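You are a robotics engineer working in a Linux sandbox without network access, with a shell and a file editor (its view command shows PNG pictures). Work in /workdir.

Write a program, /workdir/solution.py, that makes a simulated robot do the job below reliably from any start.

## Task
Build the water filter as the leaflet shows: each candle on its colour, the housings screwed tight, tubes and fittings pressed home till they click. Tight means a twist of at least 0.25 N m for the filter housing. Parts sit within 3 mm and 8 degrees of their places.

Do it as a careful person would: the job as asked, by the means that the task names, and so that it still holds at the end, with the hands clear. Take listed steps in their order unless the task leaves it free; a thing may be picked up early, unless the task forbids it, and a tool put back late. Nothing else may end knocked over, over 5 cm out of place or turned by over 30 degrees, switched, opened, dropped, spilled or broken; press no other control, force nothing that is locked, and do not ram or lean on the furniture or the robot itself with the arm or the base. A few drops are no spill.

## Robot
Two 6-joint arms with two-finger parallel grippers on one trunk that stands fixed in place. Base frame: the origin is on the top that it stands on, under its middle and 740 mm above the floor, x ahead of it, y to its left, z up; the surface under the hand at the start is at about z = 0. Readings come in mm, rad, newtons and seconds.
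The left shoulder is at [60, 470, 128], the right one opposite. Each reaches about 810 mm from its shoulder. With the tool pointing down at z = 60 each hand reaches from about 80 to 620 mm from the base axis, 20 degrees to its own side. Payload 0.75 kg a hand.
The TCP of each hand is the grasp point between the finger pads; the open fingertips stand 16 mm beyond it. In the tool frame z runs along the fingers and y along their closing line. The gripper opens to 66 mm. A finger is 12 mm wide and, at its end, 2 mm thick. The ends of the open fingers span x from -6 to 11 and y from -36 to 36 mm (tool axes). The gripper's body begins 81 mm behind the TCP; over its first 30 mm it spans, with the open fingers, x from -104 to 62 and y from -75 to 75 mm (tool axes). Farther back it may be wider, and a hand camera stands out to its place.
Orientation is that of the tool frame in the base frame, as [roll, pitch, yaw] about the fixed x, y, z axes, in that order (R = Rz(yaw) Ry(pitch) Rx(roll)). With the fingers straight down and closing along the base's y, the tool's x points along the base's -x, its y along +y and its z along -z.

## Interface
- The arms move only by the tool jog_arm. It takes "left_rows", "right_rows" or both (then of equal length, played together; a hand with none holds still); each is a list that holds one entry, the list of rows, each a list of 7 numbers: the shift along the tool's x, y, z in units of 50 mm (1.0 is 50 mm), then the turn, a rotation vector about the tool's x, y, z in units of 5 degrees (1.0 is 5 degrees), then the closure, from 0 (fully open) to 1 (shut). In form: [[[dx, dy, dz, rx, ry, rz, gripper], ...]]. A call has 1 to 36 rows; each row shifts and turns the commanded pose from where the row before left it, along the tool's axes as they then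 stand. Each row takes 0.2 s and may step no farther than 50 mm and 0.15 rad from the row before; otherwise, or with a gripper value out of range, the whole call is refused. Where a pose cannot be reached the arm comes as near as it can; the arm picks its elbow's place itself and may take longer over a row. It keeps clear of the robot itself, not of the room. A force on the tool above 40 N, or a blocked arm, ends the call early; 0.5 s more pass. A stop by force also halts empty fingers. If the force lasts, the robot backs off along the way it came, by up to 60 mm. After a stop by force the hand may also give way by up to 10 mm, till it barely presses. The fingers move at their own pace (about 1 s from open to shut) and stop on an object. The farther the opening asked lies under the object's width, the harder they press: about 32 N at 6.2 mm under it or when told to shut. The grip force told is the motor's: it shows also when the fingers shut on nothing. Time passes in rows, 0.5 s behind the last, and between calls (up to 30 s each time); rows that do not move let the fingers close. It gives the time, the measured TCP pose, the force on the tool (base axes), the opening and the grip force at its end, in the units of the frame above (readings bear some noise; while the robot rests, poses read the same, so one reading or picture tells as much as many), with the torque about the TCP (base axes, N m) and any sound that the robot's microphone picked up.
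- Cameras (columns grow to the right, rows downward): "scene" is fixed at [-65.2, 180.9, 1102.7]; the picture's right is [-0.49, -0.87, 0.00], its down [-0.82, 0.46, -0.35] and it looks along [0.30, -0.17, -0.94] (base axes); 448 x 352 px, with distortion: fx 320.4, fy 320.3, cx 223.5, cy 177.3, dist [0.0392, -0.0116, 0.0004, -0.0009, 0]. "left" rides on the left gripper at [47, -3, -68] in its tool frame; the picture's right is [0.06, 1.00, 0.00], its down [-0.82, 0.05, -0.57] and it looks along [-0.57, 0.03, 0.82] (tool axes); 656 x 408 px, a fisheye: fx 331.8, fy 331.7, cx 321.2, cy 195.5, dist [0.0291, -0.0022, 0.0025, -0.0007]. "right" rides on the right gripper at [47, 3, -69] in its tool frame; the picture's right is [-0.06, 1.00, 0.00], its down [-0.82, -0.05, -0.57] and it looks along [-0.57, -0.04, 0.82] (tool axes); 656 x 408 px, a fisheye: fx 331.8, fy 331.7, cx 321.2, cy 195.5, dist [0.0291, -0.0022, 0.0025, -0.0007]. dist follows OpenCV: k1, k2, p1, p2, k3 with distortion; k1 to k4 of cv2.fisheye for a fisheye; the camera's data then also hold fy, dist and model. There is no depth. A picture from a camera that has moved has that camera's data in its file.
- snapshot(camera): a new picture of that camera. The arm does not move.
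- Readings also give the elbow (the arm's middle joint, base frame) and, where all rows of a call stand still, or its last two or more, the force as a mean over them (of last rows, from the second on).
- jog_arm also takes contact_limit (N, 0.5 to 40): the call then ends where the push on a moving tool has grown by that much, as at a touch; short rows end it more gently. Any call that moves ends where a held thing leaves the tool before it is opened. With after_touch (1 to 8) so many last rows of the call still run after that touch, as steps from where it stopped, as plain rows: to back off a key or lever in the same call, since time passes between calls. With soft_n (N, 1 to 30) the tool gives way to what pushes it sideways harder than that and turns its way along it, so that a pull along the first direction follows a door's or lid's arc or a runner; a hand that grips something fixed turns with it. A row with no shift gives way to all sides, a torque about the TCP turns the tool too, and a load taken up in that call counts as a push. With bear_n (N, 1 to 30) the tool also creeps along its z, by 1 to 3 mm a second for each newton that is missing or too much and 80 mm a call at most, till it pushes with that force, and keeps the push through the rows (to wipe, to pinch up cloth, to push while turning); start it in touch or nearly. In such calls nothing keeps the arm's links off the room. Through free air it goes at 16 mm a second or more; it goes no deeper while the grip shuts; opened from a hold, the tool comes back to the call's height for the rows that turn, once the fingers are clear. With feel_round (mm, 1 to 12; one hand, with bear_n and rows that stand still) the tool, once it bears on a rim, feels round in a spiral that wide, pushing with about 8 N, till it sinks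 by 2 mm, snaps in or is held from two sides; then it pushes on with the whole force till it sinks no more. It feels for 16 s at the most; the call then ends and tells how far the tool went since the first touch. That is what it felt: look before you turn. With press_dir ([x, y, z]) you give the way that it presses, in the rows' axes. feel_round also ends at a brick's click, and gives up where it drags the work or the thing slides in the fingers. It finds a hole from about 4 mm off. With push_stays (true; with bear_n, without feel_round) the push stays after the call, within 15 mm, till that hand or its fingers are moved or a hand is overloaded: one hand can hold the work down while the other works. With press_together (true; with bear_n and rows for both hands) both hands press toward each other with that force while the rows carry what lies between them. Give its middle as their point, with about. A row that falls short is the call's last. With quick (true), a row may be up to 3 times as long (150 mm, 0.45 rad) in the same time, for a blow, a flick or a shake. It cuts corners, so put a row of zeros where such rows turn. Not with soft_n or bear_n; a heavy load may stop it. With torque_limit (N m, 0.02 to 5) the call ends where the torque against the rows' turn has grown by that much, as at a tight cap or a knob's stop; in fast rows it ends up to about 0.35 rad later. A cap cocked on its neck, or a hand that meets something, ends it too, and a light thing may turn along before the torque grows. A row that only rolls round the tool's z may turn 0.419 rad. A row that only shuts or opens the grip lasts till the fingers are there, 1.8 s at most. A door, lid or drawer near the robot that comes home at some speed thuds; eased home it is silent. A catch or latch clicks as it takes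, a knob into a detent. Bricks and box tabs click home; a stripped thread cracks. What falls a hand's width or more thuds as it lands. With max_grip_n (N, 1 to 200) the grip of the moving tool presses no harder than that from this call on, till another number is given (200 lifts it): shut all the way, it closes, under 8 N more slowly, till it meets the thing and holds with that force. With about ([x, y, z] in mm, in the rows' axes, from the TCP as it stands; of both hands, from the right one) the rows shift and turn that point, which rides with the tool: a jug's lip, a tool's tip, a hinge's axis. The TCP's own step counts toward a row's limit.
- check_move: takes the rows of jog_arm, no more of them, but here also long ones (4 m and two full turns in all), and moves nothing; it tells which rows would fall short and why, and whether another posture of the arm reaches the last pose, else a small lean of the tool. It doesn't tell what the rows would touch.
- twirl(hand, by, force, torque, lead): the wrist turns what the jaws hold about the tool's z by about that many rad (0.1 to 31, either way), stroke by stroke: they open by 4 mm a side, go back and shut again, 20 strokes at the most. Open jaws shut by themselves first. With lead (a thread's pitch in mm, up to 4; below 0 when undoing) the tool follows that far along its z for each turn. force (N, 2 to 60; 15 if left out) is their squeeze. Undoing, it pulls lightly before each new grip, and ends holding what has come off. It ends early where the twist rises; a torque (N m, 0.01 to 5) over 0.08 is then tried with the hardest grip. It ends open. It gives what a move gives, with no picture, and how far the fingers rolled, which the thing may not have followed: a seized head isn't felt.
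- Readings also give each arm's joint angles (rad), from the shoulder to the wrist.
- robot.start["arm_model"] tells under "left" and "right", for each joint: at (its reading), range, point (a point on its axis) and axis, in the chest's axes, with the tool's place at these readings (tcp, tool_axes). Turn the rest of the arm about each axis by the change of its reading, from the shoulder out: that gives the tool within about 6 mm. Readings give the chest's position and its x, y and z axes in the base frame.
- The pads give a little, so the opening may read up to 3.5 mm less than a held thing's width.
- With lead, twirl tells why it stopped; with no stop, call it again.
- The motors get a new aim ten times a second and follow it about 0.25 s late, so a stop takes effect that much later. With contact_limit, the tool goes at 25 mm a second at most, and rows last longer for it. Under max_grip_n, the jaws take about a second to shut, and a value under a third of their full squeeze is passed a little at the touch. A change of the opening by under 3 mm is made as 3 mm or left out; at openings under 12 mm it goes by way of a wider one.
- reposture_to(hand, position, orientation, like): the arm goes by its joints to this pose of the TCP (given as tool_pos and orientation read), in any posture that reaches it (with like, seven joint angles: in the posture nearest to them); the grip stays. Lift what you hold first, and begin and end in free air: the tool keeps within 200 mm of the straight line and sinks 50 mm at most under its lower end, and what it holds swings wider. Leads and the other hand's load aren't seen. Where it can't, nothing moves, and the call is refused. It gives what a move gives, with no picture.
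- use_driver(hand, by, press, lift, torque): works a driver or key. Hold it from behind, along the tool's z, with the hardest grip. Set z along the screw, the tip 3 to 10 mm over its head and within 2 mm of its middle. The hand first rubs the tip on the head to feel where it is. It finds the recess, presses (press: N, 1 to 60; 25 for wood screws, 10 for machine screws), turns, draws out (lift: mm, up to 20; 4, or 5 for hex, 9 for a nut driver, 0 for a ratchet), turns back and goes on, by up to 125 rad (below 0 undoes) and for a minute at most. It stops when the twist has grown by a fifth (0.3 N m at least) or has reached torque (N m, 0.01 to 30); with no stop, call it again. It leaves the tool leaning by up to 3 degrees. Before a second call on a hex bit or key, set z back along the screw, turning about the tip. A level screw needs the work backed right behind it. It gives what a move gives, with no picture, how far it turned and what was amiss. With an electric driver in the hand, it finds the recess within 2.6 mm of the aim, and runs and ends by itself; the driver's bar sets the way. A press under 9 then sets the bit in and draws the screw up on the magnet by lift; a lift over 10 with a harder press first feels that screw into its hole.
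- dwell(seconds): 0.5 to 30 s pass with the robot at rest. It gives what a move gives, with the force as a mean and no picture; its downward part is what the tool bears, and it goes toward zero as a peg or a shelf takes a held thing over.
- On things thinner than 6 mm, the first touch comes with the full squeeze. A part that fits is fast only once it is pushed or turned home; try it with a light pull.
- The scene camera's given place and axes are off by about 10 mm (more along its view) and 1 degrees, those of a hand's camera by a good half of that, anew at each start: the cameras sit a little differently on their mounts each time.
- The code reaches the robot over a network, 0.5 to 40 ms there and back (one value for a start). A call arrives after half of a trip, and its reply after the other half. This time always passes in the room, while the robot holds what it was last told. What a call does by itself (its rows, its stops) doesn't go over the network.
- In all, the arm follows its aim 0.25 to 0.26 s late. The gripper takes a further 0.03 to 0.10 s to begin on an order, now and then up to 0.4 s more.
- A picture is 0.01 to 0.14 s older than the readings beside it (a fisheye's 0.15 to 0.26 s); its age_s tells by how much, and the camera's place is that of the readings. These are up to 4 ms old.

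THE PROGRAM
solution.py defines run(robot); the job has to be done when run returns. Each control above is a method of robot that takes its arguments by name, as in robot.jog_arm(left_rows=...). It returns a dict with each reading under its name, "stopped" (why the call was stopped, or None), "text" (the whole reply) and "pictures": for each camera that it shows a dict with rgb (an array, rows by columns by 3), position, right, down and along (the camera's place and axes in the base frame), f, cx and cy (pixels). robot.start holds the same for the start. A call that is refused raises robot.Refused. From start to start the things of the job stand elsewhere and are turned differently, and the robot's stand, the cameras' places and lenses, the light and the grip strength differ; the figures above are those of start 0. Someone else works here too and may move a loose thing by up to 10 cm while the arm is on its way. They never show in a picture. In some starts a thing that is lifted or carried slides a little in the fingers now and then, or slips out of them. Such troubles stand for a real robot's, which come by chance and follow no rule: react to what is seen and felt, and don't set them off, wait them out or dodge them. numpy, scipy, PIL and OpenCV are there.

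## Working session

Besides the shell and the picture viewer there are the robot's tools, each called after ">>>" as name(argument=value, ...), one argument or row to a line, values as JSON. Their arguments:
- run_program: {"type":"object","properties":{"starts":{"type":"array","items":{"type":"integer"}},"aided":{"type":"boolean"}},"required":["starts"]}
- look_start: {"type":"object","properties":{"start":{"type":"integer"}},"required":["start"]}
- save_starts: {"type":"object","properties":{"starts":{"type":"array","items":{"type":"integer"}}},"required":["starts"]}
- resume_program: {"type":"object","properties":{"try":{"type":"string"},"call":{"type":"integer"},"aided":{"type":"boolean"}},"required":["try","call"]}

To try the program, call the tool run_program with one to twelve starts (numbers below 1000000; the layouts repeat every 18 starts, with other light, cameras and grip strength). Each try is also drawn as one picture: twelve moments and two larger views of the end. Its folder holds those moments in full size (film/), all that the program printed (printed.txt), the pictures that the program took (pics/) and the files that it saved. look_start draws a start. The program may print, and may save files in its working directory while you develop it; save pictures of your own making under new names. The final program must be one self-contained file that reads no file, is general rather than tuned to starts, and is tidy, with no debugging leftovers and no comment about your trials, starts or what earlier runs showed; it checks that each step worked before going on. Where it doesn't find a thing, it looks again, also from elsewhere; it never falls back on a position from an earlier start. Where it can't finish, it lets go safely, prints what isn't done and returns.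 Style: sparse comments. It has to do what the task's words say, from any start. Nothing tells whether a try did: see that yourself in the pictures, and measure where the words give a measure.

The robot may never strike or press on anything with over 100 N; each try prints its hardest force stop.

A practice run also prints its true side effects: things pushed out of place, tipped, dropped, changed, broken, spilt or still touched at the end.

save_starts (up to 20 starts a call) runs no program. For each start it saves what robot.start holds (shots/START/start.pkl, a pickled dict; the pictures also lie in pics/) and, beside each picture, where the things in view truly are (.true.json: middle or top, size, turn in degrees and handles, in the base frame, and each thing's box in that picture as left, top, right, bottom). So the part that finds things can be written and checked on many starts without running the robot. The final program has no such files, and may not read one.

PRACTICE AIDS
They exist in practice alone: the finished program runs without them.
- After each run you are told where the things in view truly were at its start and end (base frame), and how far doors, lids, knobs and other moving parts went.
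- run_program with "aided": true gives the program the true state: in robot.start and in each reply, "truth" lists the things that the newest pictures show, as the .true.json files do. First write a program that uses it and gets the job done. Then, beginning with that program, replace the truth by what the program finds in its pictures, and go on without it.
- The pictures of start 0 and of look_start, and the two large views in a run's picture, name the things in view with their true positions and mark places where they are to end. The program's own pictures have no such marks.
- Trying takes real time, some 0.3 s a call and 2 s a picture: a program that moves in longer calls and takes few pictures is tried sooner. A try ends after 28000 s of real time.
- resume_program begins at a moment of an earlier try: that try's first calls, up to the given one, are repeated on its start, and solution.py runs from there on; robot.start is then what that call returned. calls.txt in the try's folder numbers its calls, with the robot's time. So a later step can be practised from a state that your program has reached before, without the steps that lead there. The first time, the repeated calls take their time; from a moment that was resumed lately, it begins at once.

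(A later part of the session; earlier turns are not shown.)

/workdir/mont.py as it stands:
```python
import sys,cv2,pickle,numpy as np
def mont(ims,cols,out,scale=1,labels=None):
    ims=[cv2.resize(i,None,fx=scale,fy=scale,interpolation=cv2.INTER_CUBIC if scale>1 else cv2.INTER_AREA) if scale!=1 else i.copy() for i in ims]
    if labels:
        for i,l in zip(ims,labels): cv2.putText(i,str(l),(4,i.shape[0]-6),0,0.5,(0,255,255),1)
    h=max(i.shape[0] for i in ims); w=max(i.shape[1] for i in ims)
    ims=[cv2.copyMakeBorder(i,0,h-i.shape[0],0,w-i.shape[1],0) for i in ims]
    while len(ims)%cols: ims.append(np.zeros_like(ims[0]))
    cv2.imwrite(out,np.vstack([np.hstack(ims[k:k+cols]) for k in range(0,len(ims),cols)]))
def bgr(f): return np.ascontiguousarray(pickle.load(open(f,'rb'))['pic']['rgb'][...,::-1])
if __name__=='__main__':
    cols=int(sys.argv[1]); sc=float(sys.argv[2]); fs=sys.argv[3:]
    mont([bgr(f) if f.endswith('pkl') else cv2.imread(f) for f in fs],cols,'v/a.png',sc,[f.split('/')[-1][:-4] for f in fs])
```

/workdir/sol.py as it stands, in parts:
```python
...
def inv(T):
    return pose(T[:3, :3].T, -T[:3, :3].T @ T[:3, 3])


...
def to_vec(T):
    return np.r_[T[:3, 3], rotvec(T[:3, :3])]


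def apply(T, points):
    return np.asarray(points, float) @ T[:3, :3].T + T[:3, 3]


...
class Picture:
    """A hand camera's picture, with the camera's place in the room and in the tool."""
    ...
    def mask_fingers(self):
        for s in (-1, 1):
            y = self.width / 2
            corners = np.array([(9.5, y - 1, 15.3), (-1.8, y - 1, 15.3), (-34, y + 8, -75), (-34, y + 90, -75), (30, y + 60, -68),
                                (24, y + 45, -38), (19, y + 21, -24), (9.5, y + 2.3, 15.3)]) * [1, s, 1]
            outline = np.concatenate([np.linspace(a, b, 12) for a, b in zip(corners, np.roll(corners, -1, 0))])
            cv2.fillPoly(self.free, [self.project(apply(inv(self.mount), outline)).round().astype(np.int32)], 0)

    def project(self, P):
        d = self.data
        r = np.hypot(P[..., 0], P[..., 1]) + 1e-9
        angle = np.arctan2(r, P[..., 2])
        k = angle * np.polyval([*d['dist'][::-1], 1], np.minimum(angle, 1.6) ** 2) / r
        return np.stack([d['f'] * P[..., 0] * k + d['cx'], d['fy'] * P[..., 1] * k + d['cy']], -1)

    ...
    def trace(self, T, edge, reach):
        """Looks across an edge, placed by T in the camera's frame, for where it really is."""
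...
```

```bash
cd /workdir; cat runs/007_start12/log.txt; cat > off.py <<'EOF'
from sol import *
import pickle,glob
from mont import mont
np.set_printoptions(precision=2, suppress=True, linewidth=200)
def load(f): return pickle.load(open(f,'rb'))
def dg(T):
    x = to_vec(T); return np.r_[x[:3], np.degrees(x[3:])]
def P(run,n):
    d=load(glob.glob(f'/workdir/runs/{run}*/p{n:04d}.pkl')[0]); p=Picture(d['data'],d['tool'],d['mount'],d['width']); p.q=d['q']; p.truth=d['truth']; p.side=d['side']; p.n=n; p.mask_fingers(); return p
def show(p,items=(),scale=1,crop=None,reach=2):
    im=cv2.resize(np.ascontiguousarray(p.data['rgb'][...,::-1]),None,fx=scale,fy=scale,interpolation=cv2.INTER_CUBIC)
    def dots(uv,col):
        for q in (np.asarray(uv).reshape(-1,2)+.5)*scale-.5:
            if 0<=q[0]<im.shape[1]-1 and 0<=q[1]<im.shape[0]-1: im[int(q[1]):int(q[1])+2,int(q[0]):int(q[0])+2]=col
    for T,model in items:
        Tc=inv(p.camera)@T
        if not callable(model): dots(p.project(apply(Tc,model)),(255,0,255)); continue
        for e in model(inv(Tc)[:3,3]):
            dots(p.project(apply(Tc,e.points)),(0,0,255)); dots(p.trace(Tc,e,reach)[1],(0,255,0))
    if crop is not None:
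        c,h=crop; c=np.asarray(c,float)
        if len(c)==3: c=p.project(apply(inv(p.camera),c))
        im=cv2.getRectSubPix(im,(int(2*h*scale),int(2*h*scale)),tuple(float(round(v*scale))+.5 for v in c))
    cv2.putText(im,str(p.n),(3,14),0,.5,(0,255,255),1)
    return im
if __name__=='__main__':
    import sys
    mont([show(P(sys.argv[1],int(n))) for n in sys.argv[3:]],int(sys.argv[2]),'/workdir/v/a.png')
EOF
```

```text
head [ 308.87 -165.83    0.      0.      0.      2.58] mount [ 5.36 -2.3  -0.77  0.02 -0.08 -0.45] off [-0.   -0.09  0.18  1.   -1.32  0.37] [-0.    0.   -1.95] 
 [[ 0.07  0.12  0.38 -0.01 -0.19 -0.01]
 [ 0.41 -0.21 -0.1  -0.08  0.06 -0.04]
 [-0.12 -1.18  0.36  0.04  0.41  0.25]
 [ 0.97  0.53 -0.05  0.28  0.04  0.01]
 [-0.19  0.95 -0.23  0.07  0.21  0.05]
 [-0.21  0.05  0.15 -0.07  0.07  0.04]]
[-0.55  0.06 -1.29  0.11  0.14 -0.16] True 6 [ 0.09  0.18 -0.09] | [-1.75  0.66 -1.98]
[-1.5   1.12 -1.54 -0.15 -0.13 -0.04] True 5 [-0.27 -0.15 -0.37] | [ 1.45 -0.26  3.06]
[-0.48 -1.13  0.17  0.25  0.03  0.01] False 8 [0.02 0.74 2.3 ] | [-0.19  0.64  0.97]
[ 0.44  0.77  0.86 -0.02  0.03  0.01] False 8 [-0.38 -0.07 -0.12] | [-0.66  0.54 -1.27]
[0.86 0.1  1.3  0.23 0.24 0.54] True 4 [-0.28 -0.04  0.33] | [-0.08 -0.99  0.19]
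[0.98 0.24 0.83 0.13 0.57 0.01] False 8 [ 0.75 -1.52 -1.9 ] | [-0.82  0.39  1.17]
[-1.44 -0.51 -0.75  0.12 -0.05 -0.1 ] True 2 [-0.07  0.07  0.74] | [1.34 1.26 0.12]
[ 0.35  0.06  0.21  0.04  0.08 -0.03] True 0 [-0.31 -0.13 -0.27] | [-0.21 -0.31 -0.84]
[-1.25 -1.42  1.01 -0.15  0.38  0.65] True 3 [ 0.17 -0.25  0.15] | [-0.55 -0.12  0.17]
[ 0.64 -0.21  0.08 -0.27  0.09 -0.21] False 8 [0.74 0.08 0.37] | [3.74 0.9  0.75]
ring 108
ring 112
   #114 t=116 jog_arm stopped in row 7 (right hand): the force on the tool passed its limit at 43 N (the readings are from after the stop); the commanded pose is now the measured one ['stops so far: 1, the hardest at 43 N', 'stopped in row 7 (right hand): the force on the tool passed its limit at 43 N (the readings are from after the stop); the commanded pose is now the measured one']
   #115 t=117 jog_arm None ['stops so far: 1, the hardest at 43 N']
bung 116
   #117 t=119 jog_arm None ['stops so far: 1, the hardest at 43 N']
   #118 t=120 jog_arm stopped in row 3 (right hand): the force on the tool passed its limit at 40 N (the readings are from after the stop); the commanded pose is now the measured one ['stops so far: 2, the hardest at 43 N', 'stopped in row 3 (right hand): the force on the tool passed its limit at 40 N (the readings are from after the stop); the commanded pose is now the measured one']
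   #119 t=120 jog_arm None ['stops so far: 2, the hardest at 43 N']
bung 120
   #121 t=122 jog_arm None ['stops so far: 2, the hardest at 43 N']
   #122 t=124 jog_arm stopped in row 6 (right hand): the force on the tool passed its limit at 40 N (the readings are from after the stop); the commanded pose is now the measured one ['stops so far: 3, the hardest at 43 N', 'stopped in row 6 (right hand): the force on the tool passed its limit at 40 N (the readings are from after the stop); the commanded pose is now the measured one']
   #123 t=125 jog_arm None ['stops so far: 3, the hardest at 43 N']
bung 124
   #125 t=128 jog_arm None ['stops so far: 3, the hardest at 43 N']
   #126 t=129 jog_arm None ['stops so far: 3, the hardest at 43 N']
   #127 t=130 jog_arm None ['stops so far: 3, the hardest at 43 N']
housing 128
   #129 t=132 jog_arm None ['stops so far: 3, the hardest at 43 N']
   #130 t=133 jog_arm None ['stops so far: 3, the hardest at 43 N']
   #131 t=134 jog_arm None ['stops so far: 3, the hardest at 43 N']
housing 132
   #133 t=137 jog_arm None ['stops so far: 3, the hardest at 43 N']
   #134 t=138 jog_arm None ['stops so far: 3, the hardest at 43 N']
   #135 t=139 jog_arm None ['stops so far: 3, the hardest at 43 N']
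housing 136
   #137 t=141 jog_arm None ['stops so far: 3, the hardest at 43 N']
   #138 t=142 jog_arm None ['stops so far: 3, the hardest at 43 N']
   #139 t=142 jog_arm None ['stops so far: 3, the hardest at 43 N']
candle 140
   #141 t=145 jog_arm None ['stops so far: 3, the hardest at 43 N']
   #142 t=146 jog_arm None ['stops so far: 3, the hardest at 43 N']
   #143 t=147 jog_arm None ['stops so far: 3, the hardest at 43 N']
candle 144
   #145 t=149 jog_arm None ['stops so far: 3, the hardest at 43 N']
   #146 t=150 jog_arm None ['stops so far: 3, the hardest at 43 N']
right side 147
   #148 t=152 jog_arm None ['stops so far: 3, the hardest at 43 N']
   #149 t=153 jog_arm None ['stops so far: 3, the hardest at 43 N']
wall 150
   #151 t=155 jog_arm None ['stops so far: 3, the hardest at 43 N']
   #152 t=158 jog_arm None ['stops so far: 3, the hardest at 43 N']
   #153 t=159 jog_arm None ['stops so far: 3, the hardest at 43 N']
   #155 t=160 jog_arm None ['stops so far: 3, the hardest at 43 N']
   #156 t=161 jog_arm None ['stops so far: 3, the hardest at 43 N']
   #158 t=163 jog_arm None ['stops so far: 3, the hardest at 43 N']
   #159 t=164 jog_arm None ['stops so far: 3, the hardest at 43 N']
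   #161 t=168 jog_arm None ['stops so far: 3, the hardest at 43 N']
   #162 t=168 jog_arm None ['stops so far: 3, the hardest at 43 N']
   #164 t=170 jog_arm None ['stops so far: 3, the hardest at 43 N']
   #165 t=171 jog_arm None ['stops so far: 3, the hardest at 43 N']
mount [-4.94 -1.55 -9.35 -0.47  0.18  0.42] off [-1.08  0.12  0.29  3.06 -0.37 -2.98] [ 0.28  4.19 -0.28] 
 [[ 0.09  0.49 -0.74  0.07  0.09 -0.13]
 [-0.52 -0.36  0.16 -0.33 -0.06  0.13]
 [ 0.32 -0.73 -0.2  -0.33 -0.16 -0.01]
 [ 1.06 -0.61  0.37 -0.12 -0.31 -0.31]
 [ 0.18  0.39 -0.61  0.07  0.01 -0.09]]
   #167 t=174 jog_arm None ['stops so far: 3, the hardest at 43 N']
   #168 t=176 jog_arm None ['stops so far: 3, the hardest at 43 N']
   #169 t=176 jog_arm None ['stops so far: 3, the hardest at 43 N']
tube 170
   #171 t=180 jog_arm None ['stops so far: 3, the hardest at 43 N']
   #172 t=182 jog_arm None ['stops so far: 3, the hardest at 43 N']
   #173 t=182 jog_arm None ['stops so far: 3, the hardest at 43 N']
tube 174
   #175 t=185 jog_arm None ['stops so far: 3, the hardest at 43 N']
   #176 t=186 jog_arm None ['stops so far: 3, the hardest at 43 N']
   #177 t=187 jog_arm None ['stops so far: 3, the hardest at 43 N']
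tube 178
   #179 t=190 jog_arm None ['stops so far: 3, the hardest at 43 N']
   #180 t=191 jog_arm None ['stops so far: 3, the hardest at 43 N']
   #181 t=192 jog_arm None ['stops so far: 3, the hardest at 43 N']
gauge 182
   #183 t=195 jog_arm None ['stops so far: 3, the hardest at 43 N']
   #184 t=197 jog_arm None ['stops so far: 3, the hardest at 43 N']
   #185 t=197 jog_arm None ['stops so far: 3, the hardest at 43 N']
gauge 186
   #187 t=200 jog_arm None ['stops so far: 3, the hardest at 43 N']
   #188 t=202 jog_arm None ['stops so far: 3, the hardest at 43 N']
   #189 t=202 jog_arm None ['stops so far: 3, the hardest at 43 N']
elbow 190
   #191 t=205 jog_arm None ['stops so far: 3, the hardest at 43 N']
   #192 t=206 jog_arm None ['stops so far: 3, the hardest at 43 N']
   #193 t=207 jog_arm None ['stops so far: 3, the hardest at 43 N']
elbow 194
   #195 t=209 jog_arm None ['stops so far: 3, the hardest at 43 N']
   #196 t=210 jog_arm None ['stops so far: 3, the hardest at 43 N']
   #197 t=212 jog_arm None ['stops so far: 3, the hardest at 43 N']
   #198 t=212 jog_arm None ['stops so far: 3, the hardest at 43 N']
spout 199
   #200 t=214 jog_arm None ['stops so far: 3, the hardest at 43 N']
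   #201 t=216 jog_arm None ['stops so far: 3, the hardest at 43 N']
   #202 t=217 jog_arm None ['stops so far: 3, the hardest at 43 N']
   #203 t=218 jog_arm None ['stops so far: 3, the hardest at 43 N']
spout 204
   #205 t=219 jog_arm None ['stops so far: 3, the hardest at 43 N']
   #206 t=221 jog_arm None ['stops so far: 3, the hardest at 43 N']
   #207 t=222 jog_arm None ['stops so far: 3, the hardest at 43 N']
   #208 t=223 jog_arm None ['stops so far: 3, the hardest at 43 N']
spout 209
   #210 t=224 jog_arm None ['stops so far: 3, the hardest at 43 N']
   #211 t=225 jog_arm None ['stops so far: 3, the hardest at 43 N']
   #212 t=227 jog_arm None ['stops so far: 3, the hardest at 43 N']
   #213 t=228 jog_arm None ['stops so far: 3, the hardest at 43 N']
spout 214
   #215 t=229 jog_arm None ['stops so far: 3, the hardest at 43 N']
   #216 t=232 jog_arm None ['stops so far: 3, the hardest at 43 N']
   #217 t=234 jog_arm None ['stops so far: 3, the hardest at 43 N']
   #218 t=235 jog_arm None ['stops so far: 3, the hardest at 43 N']
gripper 219 [279.29 -90.21 190.6   -0.55 179.99  -1.91]
   #220 t=236 jog_arm None ['stops so far: 3, the hardest at 43 N']
   #221 t=237 jog_arm None ['stops so far: 3, the hardest at 43 N']
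gripper 222 [ 281.64  -89.69  198.39   -0.42 -179.87    0.38]
   #223 t=240 jog_arm None ['stops so far: 3, the hardest at 43 N']
   #224 t=241 jog_arm None ['stops so far: 3, the hardest at 43 N']
gripper 225 [ 278.91  -89.99  201.38  126.99 -127.26    0.37]
   #226 t=246 jog_arm None ['stops so far: 3, the hardest at 43 N']
   #227 t=246 jog_arm None ['stops so far: 3, the hardest at 43 N']
gripper 228 [280.3  -90.4  200.58 159.54  82.27   0.49]
```

```bash
cd /workdir && ls && cat src/a_vision.py
```

```text
F.pkl
G.pkl
base.py
build.py
dev.py
exp.py
geo.py
mont.py
off.py
pics
poses.pkl
poses2.pkl
runs
shots
sol.py
solution.py
src
start0
t1.py
t2.py
t3.py
t4.py
t5.py
t6.py
t7.py
t8.py
t9.py
v
vis.py
"""Builds the three-stage water filter in the order of its leaflet."""
from collections import namedtuple

import cv2
import numpy as np
from scipy.optimize import least_squares
from scipy.spatial.transform import Rotation

UP = np.array([0., 0., 1.])


class Trouble(Exception):
    pass


# ---------------------------------------------------------------- geometry

def pose(R=None, p=None):
    T = np.eye(4)
    if R is not None:
        T[:3, :3] = R
    if p is not None:
        T[:3, 3] = p
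    return T


def shift(x=0., y=0., z=0.):
    return pose(p=[x, y, z])


def rot(v):
    return cv2.Rodrigues(np.asarray(v, float))[0]


def turn(axis, degrees):
    return pose(rot(np.eye(3)['xyz'.index(axis)] * np.radians(degrees)))


def inv(T):
    return pose(T[:3, :3].T, -T[:3, :3].T @ T[:3, 3])


def rotvec(R):
    return Rotation.from_matrix(R).as_rotvec()


def from_vec(x):
    return pose(rot(x[3:]), x[:3])


def to_vec(T):
    return np.r_[T[:3, 3], rotvec(T[:3, :3])]


def apply(T, points):
    return np.asarray(points, float) @ T[:3, :3].T + T[:3, 3]


def unit(v):
    return v / (np.linalg.norm(v, axis=-1, keepdims=True) + 1e-12)


def yaw_of(T):
    return np.degrees(np.arctan2(T[1, 0] - T[0, 1], T[0, 0] + T[1, 1]))


def tilt_of(T):
    return np.degrees(np.arccos(np.clip(T[2, 2], -1, 1)))


def upright(p, yaw=0.):
    return pose(p=p) @ turn('z', yaw)


def spread(mm, degrees):
    return np.r_[np.broadcast_to(mm, 3), np.radians(np.broadcast_to(degrees, 3))].astype(float)


def ramp(x, a, b):
    return np.clip((x - a) / (b - a), 0, 1)


# ---------------------------------------------------------------- pictures

def tint(colours, name):
    """How well white-balanced colours match a named material, from 0 to 1."""
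    if name is None:
        return np.ones(colours.shape[:-1], np.float32)
    flat = np.maximum(colours, 1e-3).astype(np.float32).reshape(-1, 1, 3)
    h, s, v = np.moveaxis(cv2.cvtColor(flat, cv2.COLOR_RGB2HSV).reshape(colours.shape), -1, 0)
    hue, sat, val = TINTS[name]
    fit = 1. if hue is None else ramp(np.abs((h - hue[0] + 180) % 360 - 180), hue[1] + hue[2], hue[1])
    for x, edges in ((s, sat), (v, val)):
        for none, full in edges:
            fit = fit * ramp(x, none, full)
    return fit


TINTS = {
    'blue': ((218, 18, 8), [(.25, .5)], [(.12, .2)]),
    'green': ((135, 25, 8), [(.2, .4)], [(.08, .15)]),
    'teal': ((180, 16, 8), [(.25, .45)], [(.08, .15)]),
    'cream': ((42, 10, 8), [(.08, .17), (.48, .38)], [(.35, .5)]),
    'yellow': ((45, 8, 5), [(.55, .7)], [(.25, .4)]),
    'orange': ((20, 5, 4), [(.62, .74)], [(.35, .55)]),
    'red': ((2, 10, 8), [(.35, .55)], [(.2, .32)]),
    'wood': ((27, 8, 8), [(.25, .4)], [(.12, .2)]),
    'black': (None, [(.4, .25)], [(.42, .3)]),
    'dark': (None, [], [(.4, .28)]),
    'grey': (None, [(.25, .14)], [(.3, .42)]),
    'white': (None, [(.2, .1)], [(.45, .65)]),
}

Edge = namedtuple('Edge', 'points tangents outward inner outer')
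Fit = namedtuple('Fit', 'T hits tried')


def line(a, b, outward, n, inner, outer=None):
    a, b = np.array(a, float), np.array(b, float)
    points = a + np.linspace(0, 1, n)[:, None] * (b - a)
    return Edge(points, np.tile(unit(b - a), (n, 1)), np.tile(np.array(outward, float), (n, 1)), inner, outer)


def circle(centre, radius, n, inner, outer=None, hole=False):
    a = np.arange(n) * 2 * np.pi / n
    out = np.c_[np.cos(a), np.sin(a), 0 * a]
    return Edge(centre + radius * out, np.cross(UP, out), -out if hole else out, inner, outer)


def keep(edge, chosen):
    return Edge(*(field[chosen] for field in edge[:3]), *edge[3:])


def facing(edge, eye):
    return (edge.outward * unit(eye - edge.points)).sum(1)


def far(edge, eye, limit=.05):
    return keep(edge, facing(edge, eye) < limit)


def near(edge, eye, limit=.05):
    return keep(edge, facing(edge, eye) > limit)


def flanks(path, radius, eye, inner, outer=None):
    """The two outlines of a round bar that runs along path."""
    path = np.asarray(path, float)
    along = unit(np.gradient(path, axis=0))
    sight = eye - path
    across = sight - (sight * along).sum(1)[:, None] * along
    k = np.minimum(radius / np.linalg.norm(across, axis=1), 1)[:, None]
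    clear = (np.linalg.norm(across, axis=1) > .25 * np.linalg.norm(sight, axis=1)) & (k[:, 0] < .95)
    edges = []
    for side in (-1, 1):
        out = k * unit(across) + side * np.sqrt(1 - k * k) * unit(np.cross(along, across))
        edges.append(keep(Edge(path + radius * out, along, out, inner, outer), clear))
    return edges


def post(z0, z1, n, x=0., y=0.):
    return np.c_[np.full(n, x), np.full(n, y), np.linspace(z0, z1, n)]


def finger_model(width):
    def model(eye):
        edges = []
        for s in (-1, 1):
            y = width / 2
            front, back = np.array([8.66, s * (y - .24), 14.76]), np.array([-1.18, s * (y - .24), 14.76])
            root, rim, ridge = np.array([-21.17, s * (y + 5.36), -40]), front + [0, s * 1.97, 0], [15.54, s * (y + 17), -20]
            edges += [line(.85 * front + .15 * back, .15 * front + .85 * back, [0, -s, 1], 12, 'dark'),
                      line(.95 * back + .05 * root, root, [-1, -s, 0], 30, 'dark'),
                      line(.95 * rim + .05 * np.array(ridge), ridge, [1, s, 1], 30, 'dark')]
        return edges
    return model


class Picture:
    """A hand camera's picture, with the camera's place in the room and in the tool."""

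    def __init__(self, data, tool, mount, width):
        self.data, self.tool, self.mount, self.width = data, tool, mount, width
        rgb = data['rgb'].astype(np.float32)
        smooth = cv2.GaussianBlur(rgb, (0, 0), 1.5)
        low = smooth.min(2)
        white = np.median(smooth[low >= np.percentile(low, 96)], 0)
        white = np.clip(white / white[1], [.9, 1, .84], [1.14, 1, 1.04]) * np.clip(white[1], 165, 240)
        self.img = cv2.GaussianBlur(rgb / white.astype(np.float32), (0, 0), .7)
        self.free = np.ones(low.shape, np.uint8)
        self.free[:4], self.free[-4:], self.free[:, :4], self.free[:, -4:] = 0, 0, 0, 0
        self.screens = []

    @property
    def camera(self):
        return self.tool @ self.mount

    def mask_fingers(self):
        for s in (-1, 1):
            y = self.width / 2
            corners = np.array([(9.5, y - 1, 15.3), (-1.8, y - 1, 15.3), (-34, y + 8, -75), (-34, y + 90, -75), (30, y + 60, -68),
                                (24, y + 45, -38), (19, y + 21, -24), (9.5, y + 2.3, 15.3)]) * [1, s, 1]
            outline = np.concatenate([np.linspace(a, b, 12) for a, b in zip(corners, np.roll(corners, -1, 0))])
            cv2.fillPoly(self.free, [self.project(apply(inv(self.mount), outline)).round().astype(np.int32)], 0)

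    def project(self, P):
        d = self.data
        r = np.hypot(P[..., 0], P[..., 1]) + 1e-9
        angle = np.arctan2(r, P[..., 2])
        k = angle * np.polyval([*d['dist'][::-1], 1], np.minimum(angle, 1.6) ** 2) / r
        return np.stack([d['f'] * P[..., 0] * k + d['cx'], d['fy'] * P[..., 1] * k + d['cy']], -1)

    def on_level(self, uv, z):
        """Where the sight lines through these pixels meet the level z."""
        d = self.data
        xy = (np.asarray(uv, float) - [d['cx'], d['cy']]) / [d['f'], d['fy']]
        angle = bent = np.linalg.norm(xy, axis=-1, keepdims=True) + 1e-9
        for _ in range(6):
            angle = bent / np.polyval([*d['dist'][::-1], 1], angle ** 2)
        C = self.camera
        ray = np.concatenate([np.sin(angle) * xy / bent, np.cos(angle)], -1) @ C[:3, :3].T
        return C[:3, 3] + ray * (z - C[2, 3]) / np.minimum(ray[..., 2:], -1e-3)

    def sample(self, uv):
        grid = uv.reshape(len(uv), -1, 2).astype(np.float32)
        return cv2.remap(self.img, grid, None, cv2.INTER_CUBIC, borderMode=cv2.BORDER_REPLICATE).reshape(*uv.shape[:-1], 3)

    def shows(self, Pc):
        """Which points, given in the camera's frame, are neither masked nor behind a known post."""
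        uv = self.project(Pc)
        h, w = self.free.shape
        ok = (self.free[np.clip(uv[:, 1], 0, h - 1).astype(int), np.clip(uv[:, 0], 0, w - 1).astype(int)] > 0) & (Pc[:, 2] > 15)
        for T, radius, z0, z1 in self.screens:
            local = inv(T) @ self.camera
            eye, ray = local[:3, 3], Pc @ local[:3, :3].T
            dz = np.where(np.abs(ray[:, 2]) < 1e-6, 1e-6, ray[:, 2])
            t0, t1 = np.sort([(z0 - eye[2]) / dz, (z1 - eye[2]) / dz], 0).clip(0, 1)
            t = np.clip(-ray[:, :2] @ eye[:2] / ((ray[:, :2] ** 2).sum(1) + 1e-9), t0, t1)
            ok &= (t1 <= t0) | (np.linalg.norm(eye[:2] + t[:, None] * ray[:, :2], axis=1) > radius)
        return ok

    def blobs(self, name, least=25):
        """The pixels of each patch of a material."""
        mask = ((tint(self.img, name) > .5) & (self.free > 0)).astype(np.uint8)
        count, labels, stats, _ = cv2.connectedComponentsWithStats(mask)
        return [np.argwhere(labels == i)[:, ::-1] for i in range(1, count) if stats[i, 4] >= least]

    def trace(self, T, edge, reach):
        """Looks across an edge, placed by T in the camera's frame, for where it really is."""
        edge = keep(edge, self.shows(apply(T, edge.points)))
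        if not len(edge.points):
            return np.zeros((0, 3)), np.zeros((0, 2)), np.zeros((0, 2)), 0
        uv = self.project(apply(T, edge.points))
        along = unit(self.project(apply(T, edge.points + .3 * edge.tangents)) - uv)
        normal = along[:, ::-1] * [-1, 1]
        outward = self.project(apply(T, edge.points + .3 * edge.outward)) - uv
        normal *= np.where((normal * outward).sum(1) < 0, -1, 1)[:, None]
        gap = 4
        steps = np.arange(-int(2 * reach) - gap - 1, int(2 * reach) + gap + 2) * .5
        grid = uv[:, None] + steps[None, :, None] * normal[:, None]
        colours = sum(self.sample(grid + k * along[:, None]) for k in (-1, 0, 1)) / 3
        slope = np.linalg.norm(colours[:, 2:] - colours[:, :-2], axis=2)[:, gap - 1:1 - gap]
        inside = tint(colours, edge.inner)
        match = inside[:, :-2 * gap] * tint(colours, edge.outer)[:, 2 * gap:]
        if edge.inner:
            match = match * (1 - inside[:, 2 * gap:])
        steps = steps[gap:-gap]
        peak = (slope[:, 1:-1] >= slope[:, 2:]) & (slope[:, 1:-1] > slope[:, :-2])
        score = peak * match[:, 1:-1] * np.sqrt(slope[:, 1:-1]) * (1 - .4 * (steps[1:-1] / reach) ** 2)
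        i, j = np.arange(len(uv)), score.argmax(1) + 1
        before, top, after = slope[i, j - 1], slope[i, j], slope[i, j + 1]
        offset = steps[j] + .25 * (before - after) / np.minimum(before - 2 * top + after, -1e-6)
        ok = (score[i, j - 1] > 0) & (match[i, j] > .25) & (top > .025)
        return edge.points[ok], (uv + offset[:, None] * normal)[ok], normal[ok], len(uv)


def fit(views, T0, sigma, reaches=(12, 6, 3, 2), start=None):
    """Fits a pose near T0 to the edges of views: (picture, camera pose, model) each."""
    x = np.zeros(6) if start is None else to_vec(inv(T0) @ start)
    for reach in reaches:
        found, tried = [], 0
        for picture, camera, model in views:
            T = inv(camera) @ T0 @ from_vec(x)
            traces = [picture.trace(T, edge, reach) for edge in model(inv(T)[:3, 3])]
            found.append((picture, inv(camera) @ T0, *(np.concatenate([t[k] for t in traces]) for k in range(3))))
            tried += sum(t[3] for t in traces)

        def misses(x):
            D = from_vec(x)
            return np.concatenate([((p.project(apply(T @ D, P)) - uv) * n).sum(1) for p, T, P, uv, n in found])

        for scale in (reach / 2, reach / 3, reach / 4, reach / 4):
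            r = misses(x)
            J = np.array([(misses(x + 1e-5 * e) - r) * 1e5 for e in np.eye(6)]).T
            w = 1 / (1 + (r / scale) ** 2) / max(1., reach / 4) ** 2
            x = x - np.linalg.solve(J.T @ (J * w[:, None]) + np.diag(sigma ** -2.), J.T @ (w * r) + x / sigma ** 2)
    return Fit(T0 @ from_vec(x), int((np.abs(misses(x)) < 1).sum()), tried)


# ---------------------------------------------------------------- the kit

PLATE, DISC, COLLET = 26., 41., 44.8
NEAR_ROW = -66.9
BOSSES = {'cream': 90., 'black': 0., 'green': -90.}
COLLETS = [(NEAR_ROW, y, 'blue') for y in (70, 20, -20, -70)] + [(NEAR_ROW, 120, 'black'), (0, 147.9, 'orange')]


def head_model(eye):
    edges = [circle([0, y, DISC], 19.9, 48, colour, 'grey') for colour, y in BOSSES.items()]
    edges += [far(circle([x, y, COLLET], 7.88, 28, colour, 'grey'), eye, .1) for x, y, colour in COLLETS]
    x0, x1, y, z = -89.9, 39.33, 169.65, DISC - 15.83
    sides = [([x0, -y + 6, z], [x0, y - 6, z], [-1, 0, 0], 60), ([x1, -y + 6, z], [x1, y - 6, z], [1, 0, 0], 60),
             ([x0 + 6, y, z], [x1 - 6, y, z], [0, 1, 0], 30), ([x0 + 6, -y, z], [x1 - 6, -y, z], [0, -1, 0], 30)]
    return edges + [far(line(*side, 'white', 'wood'), eye, 0) for side in sides]
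```

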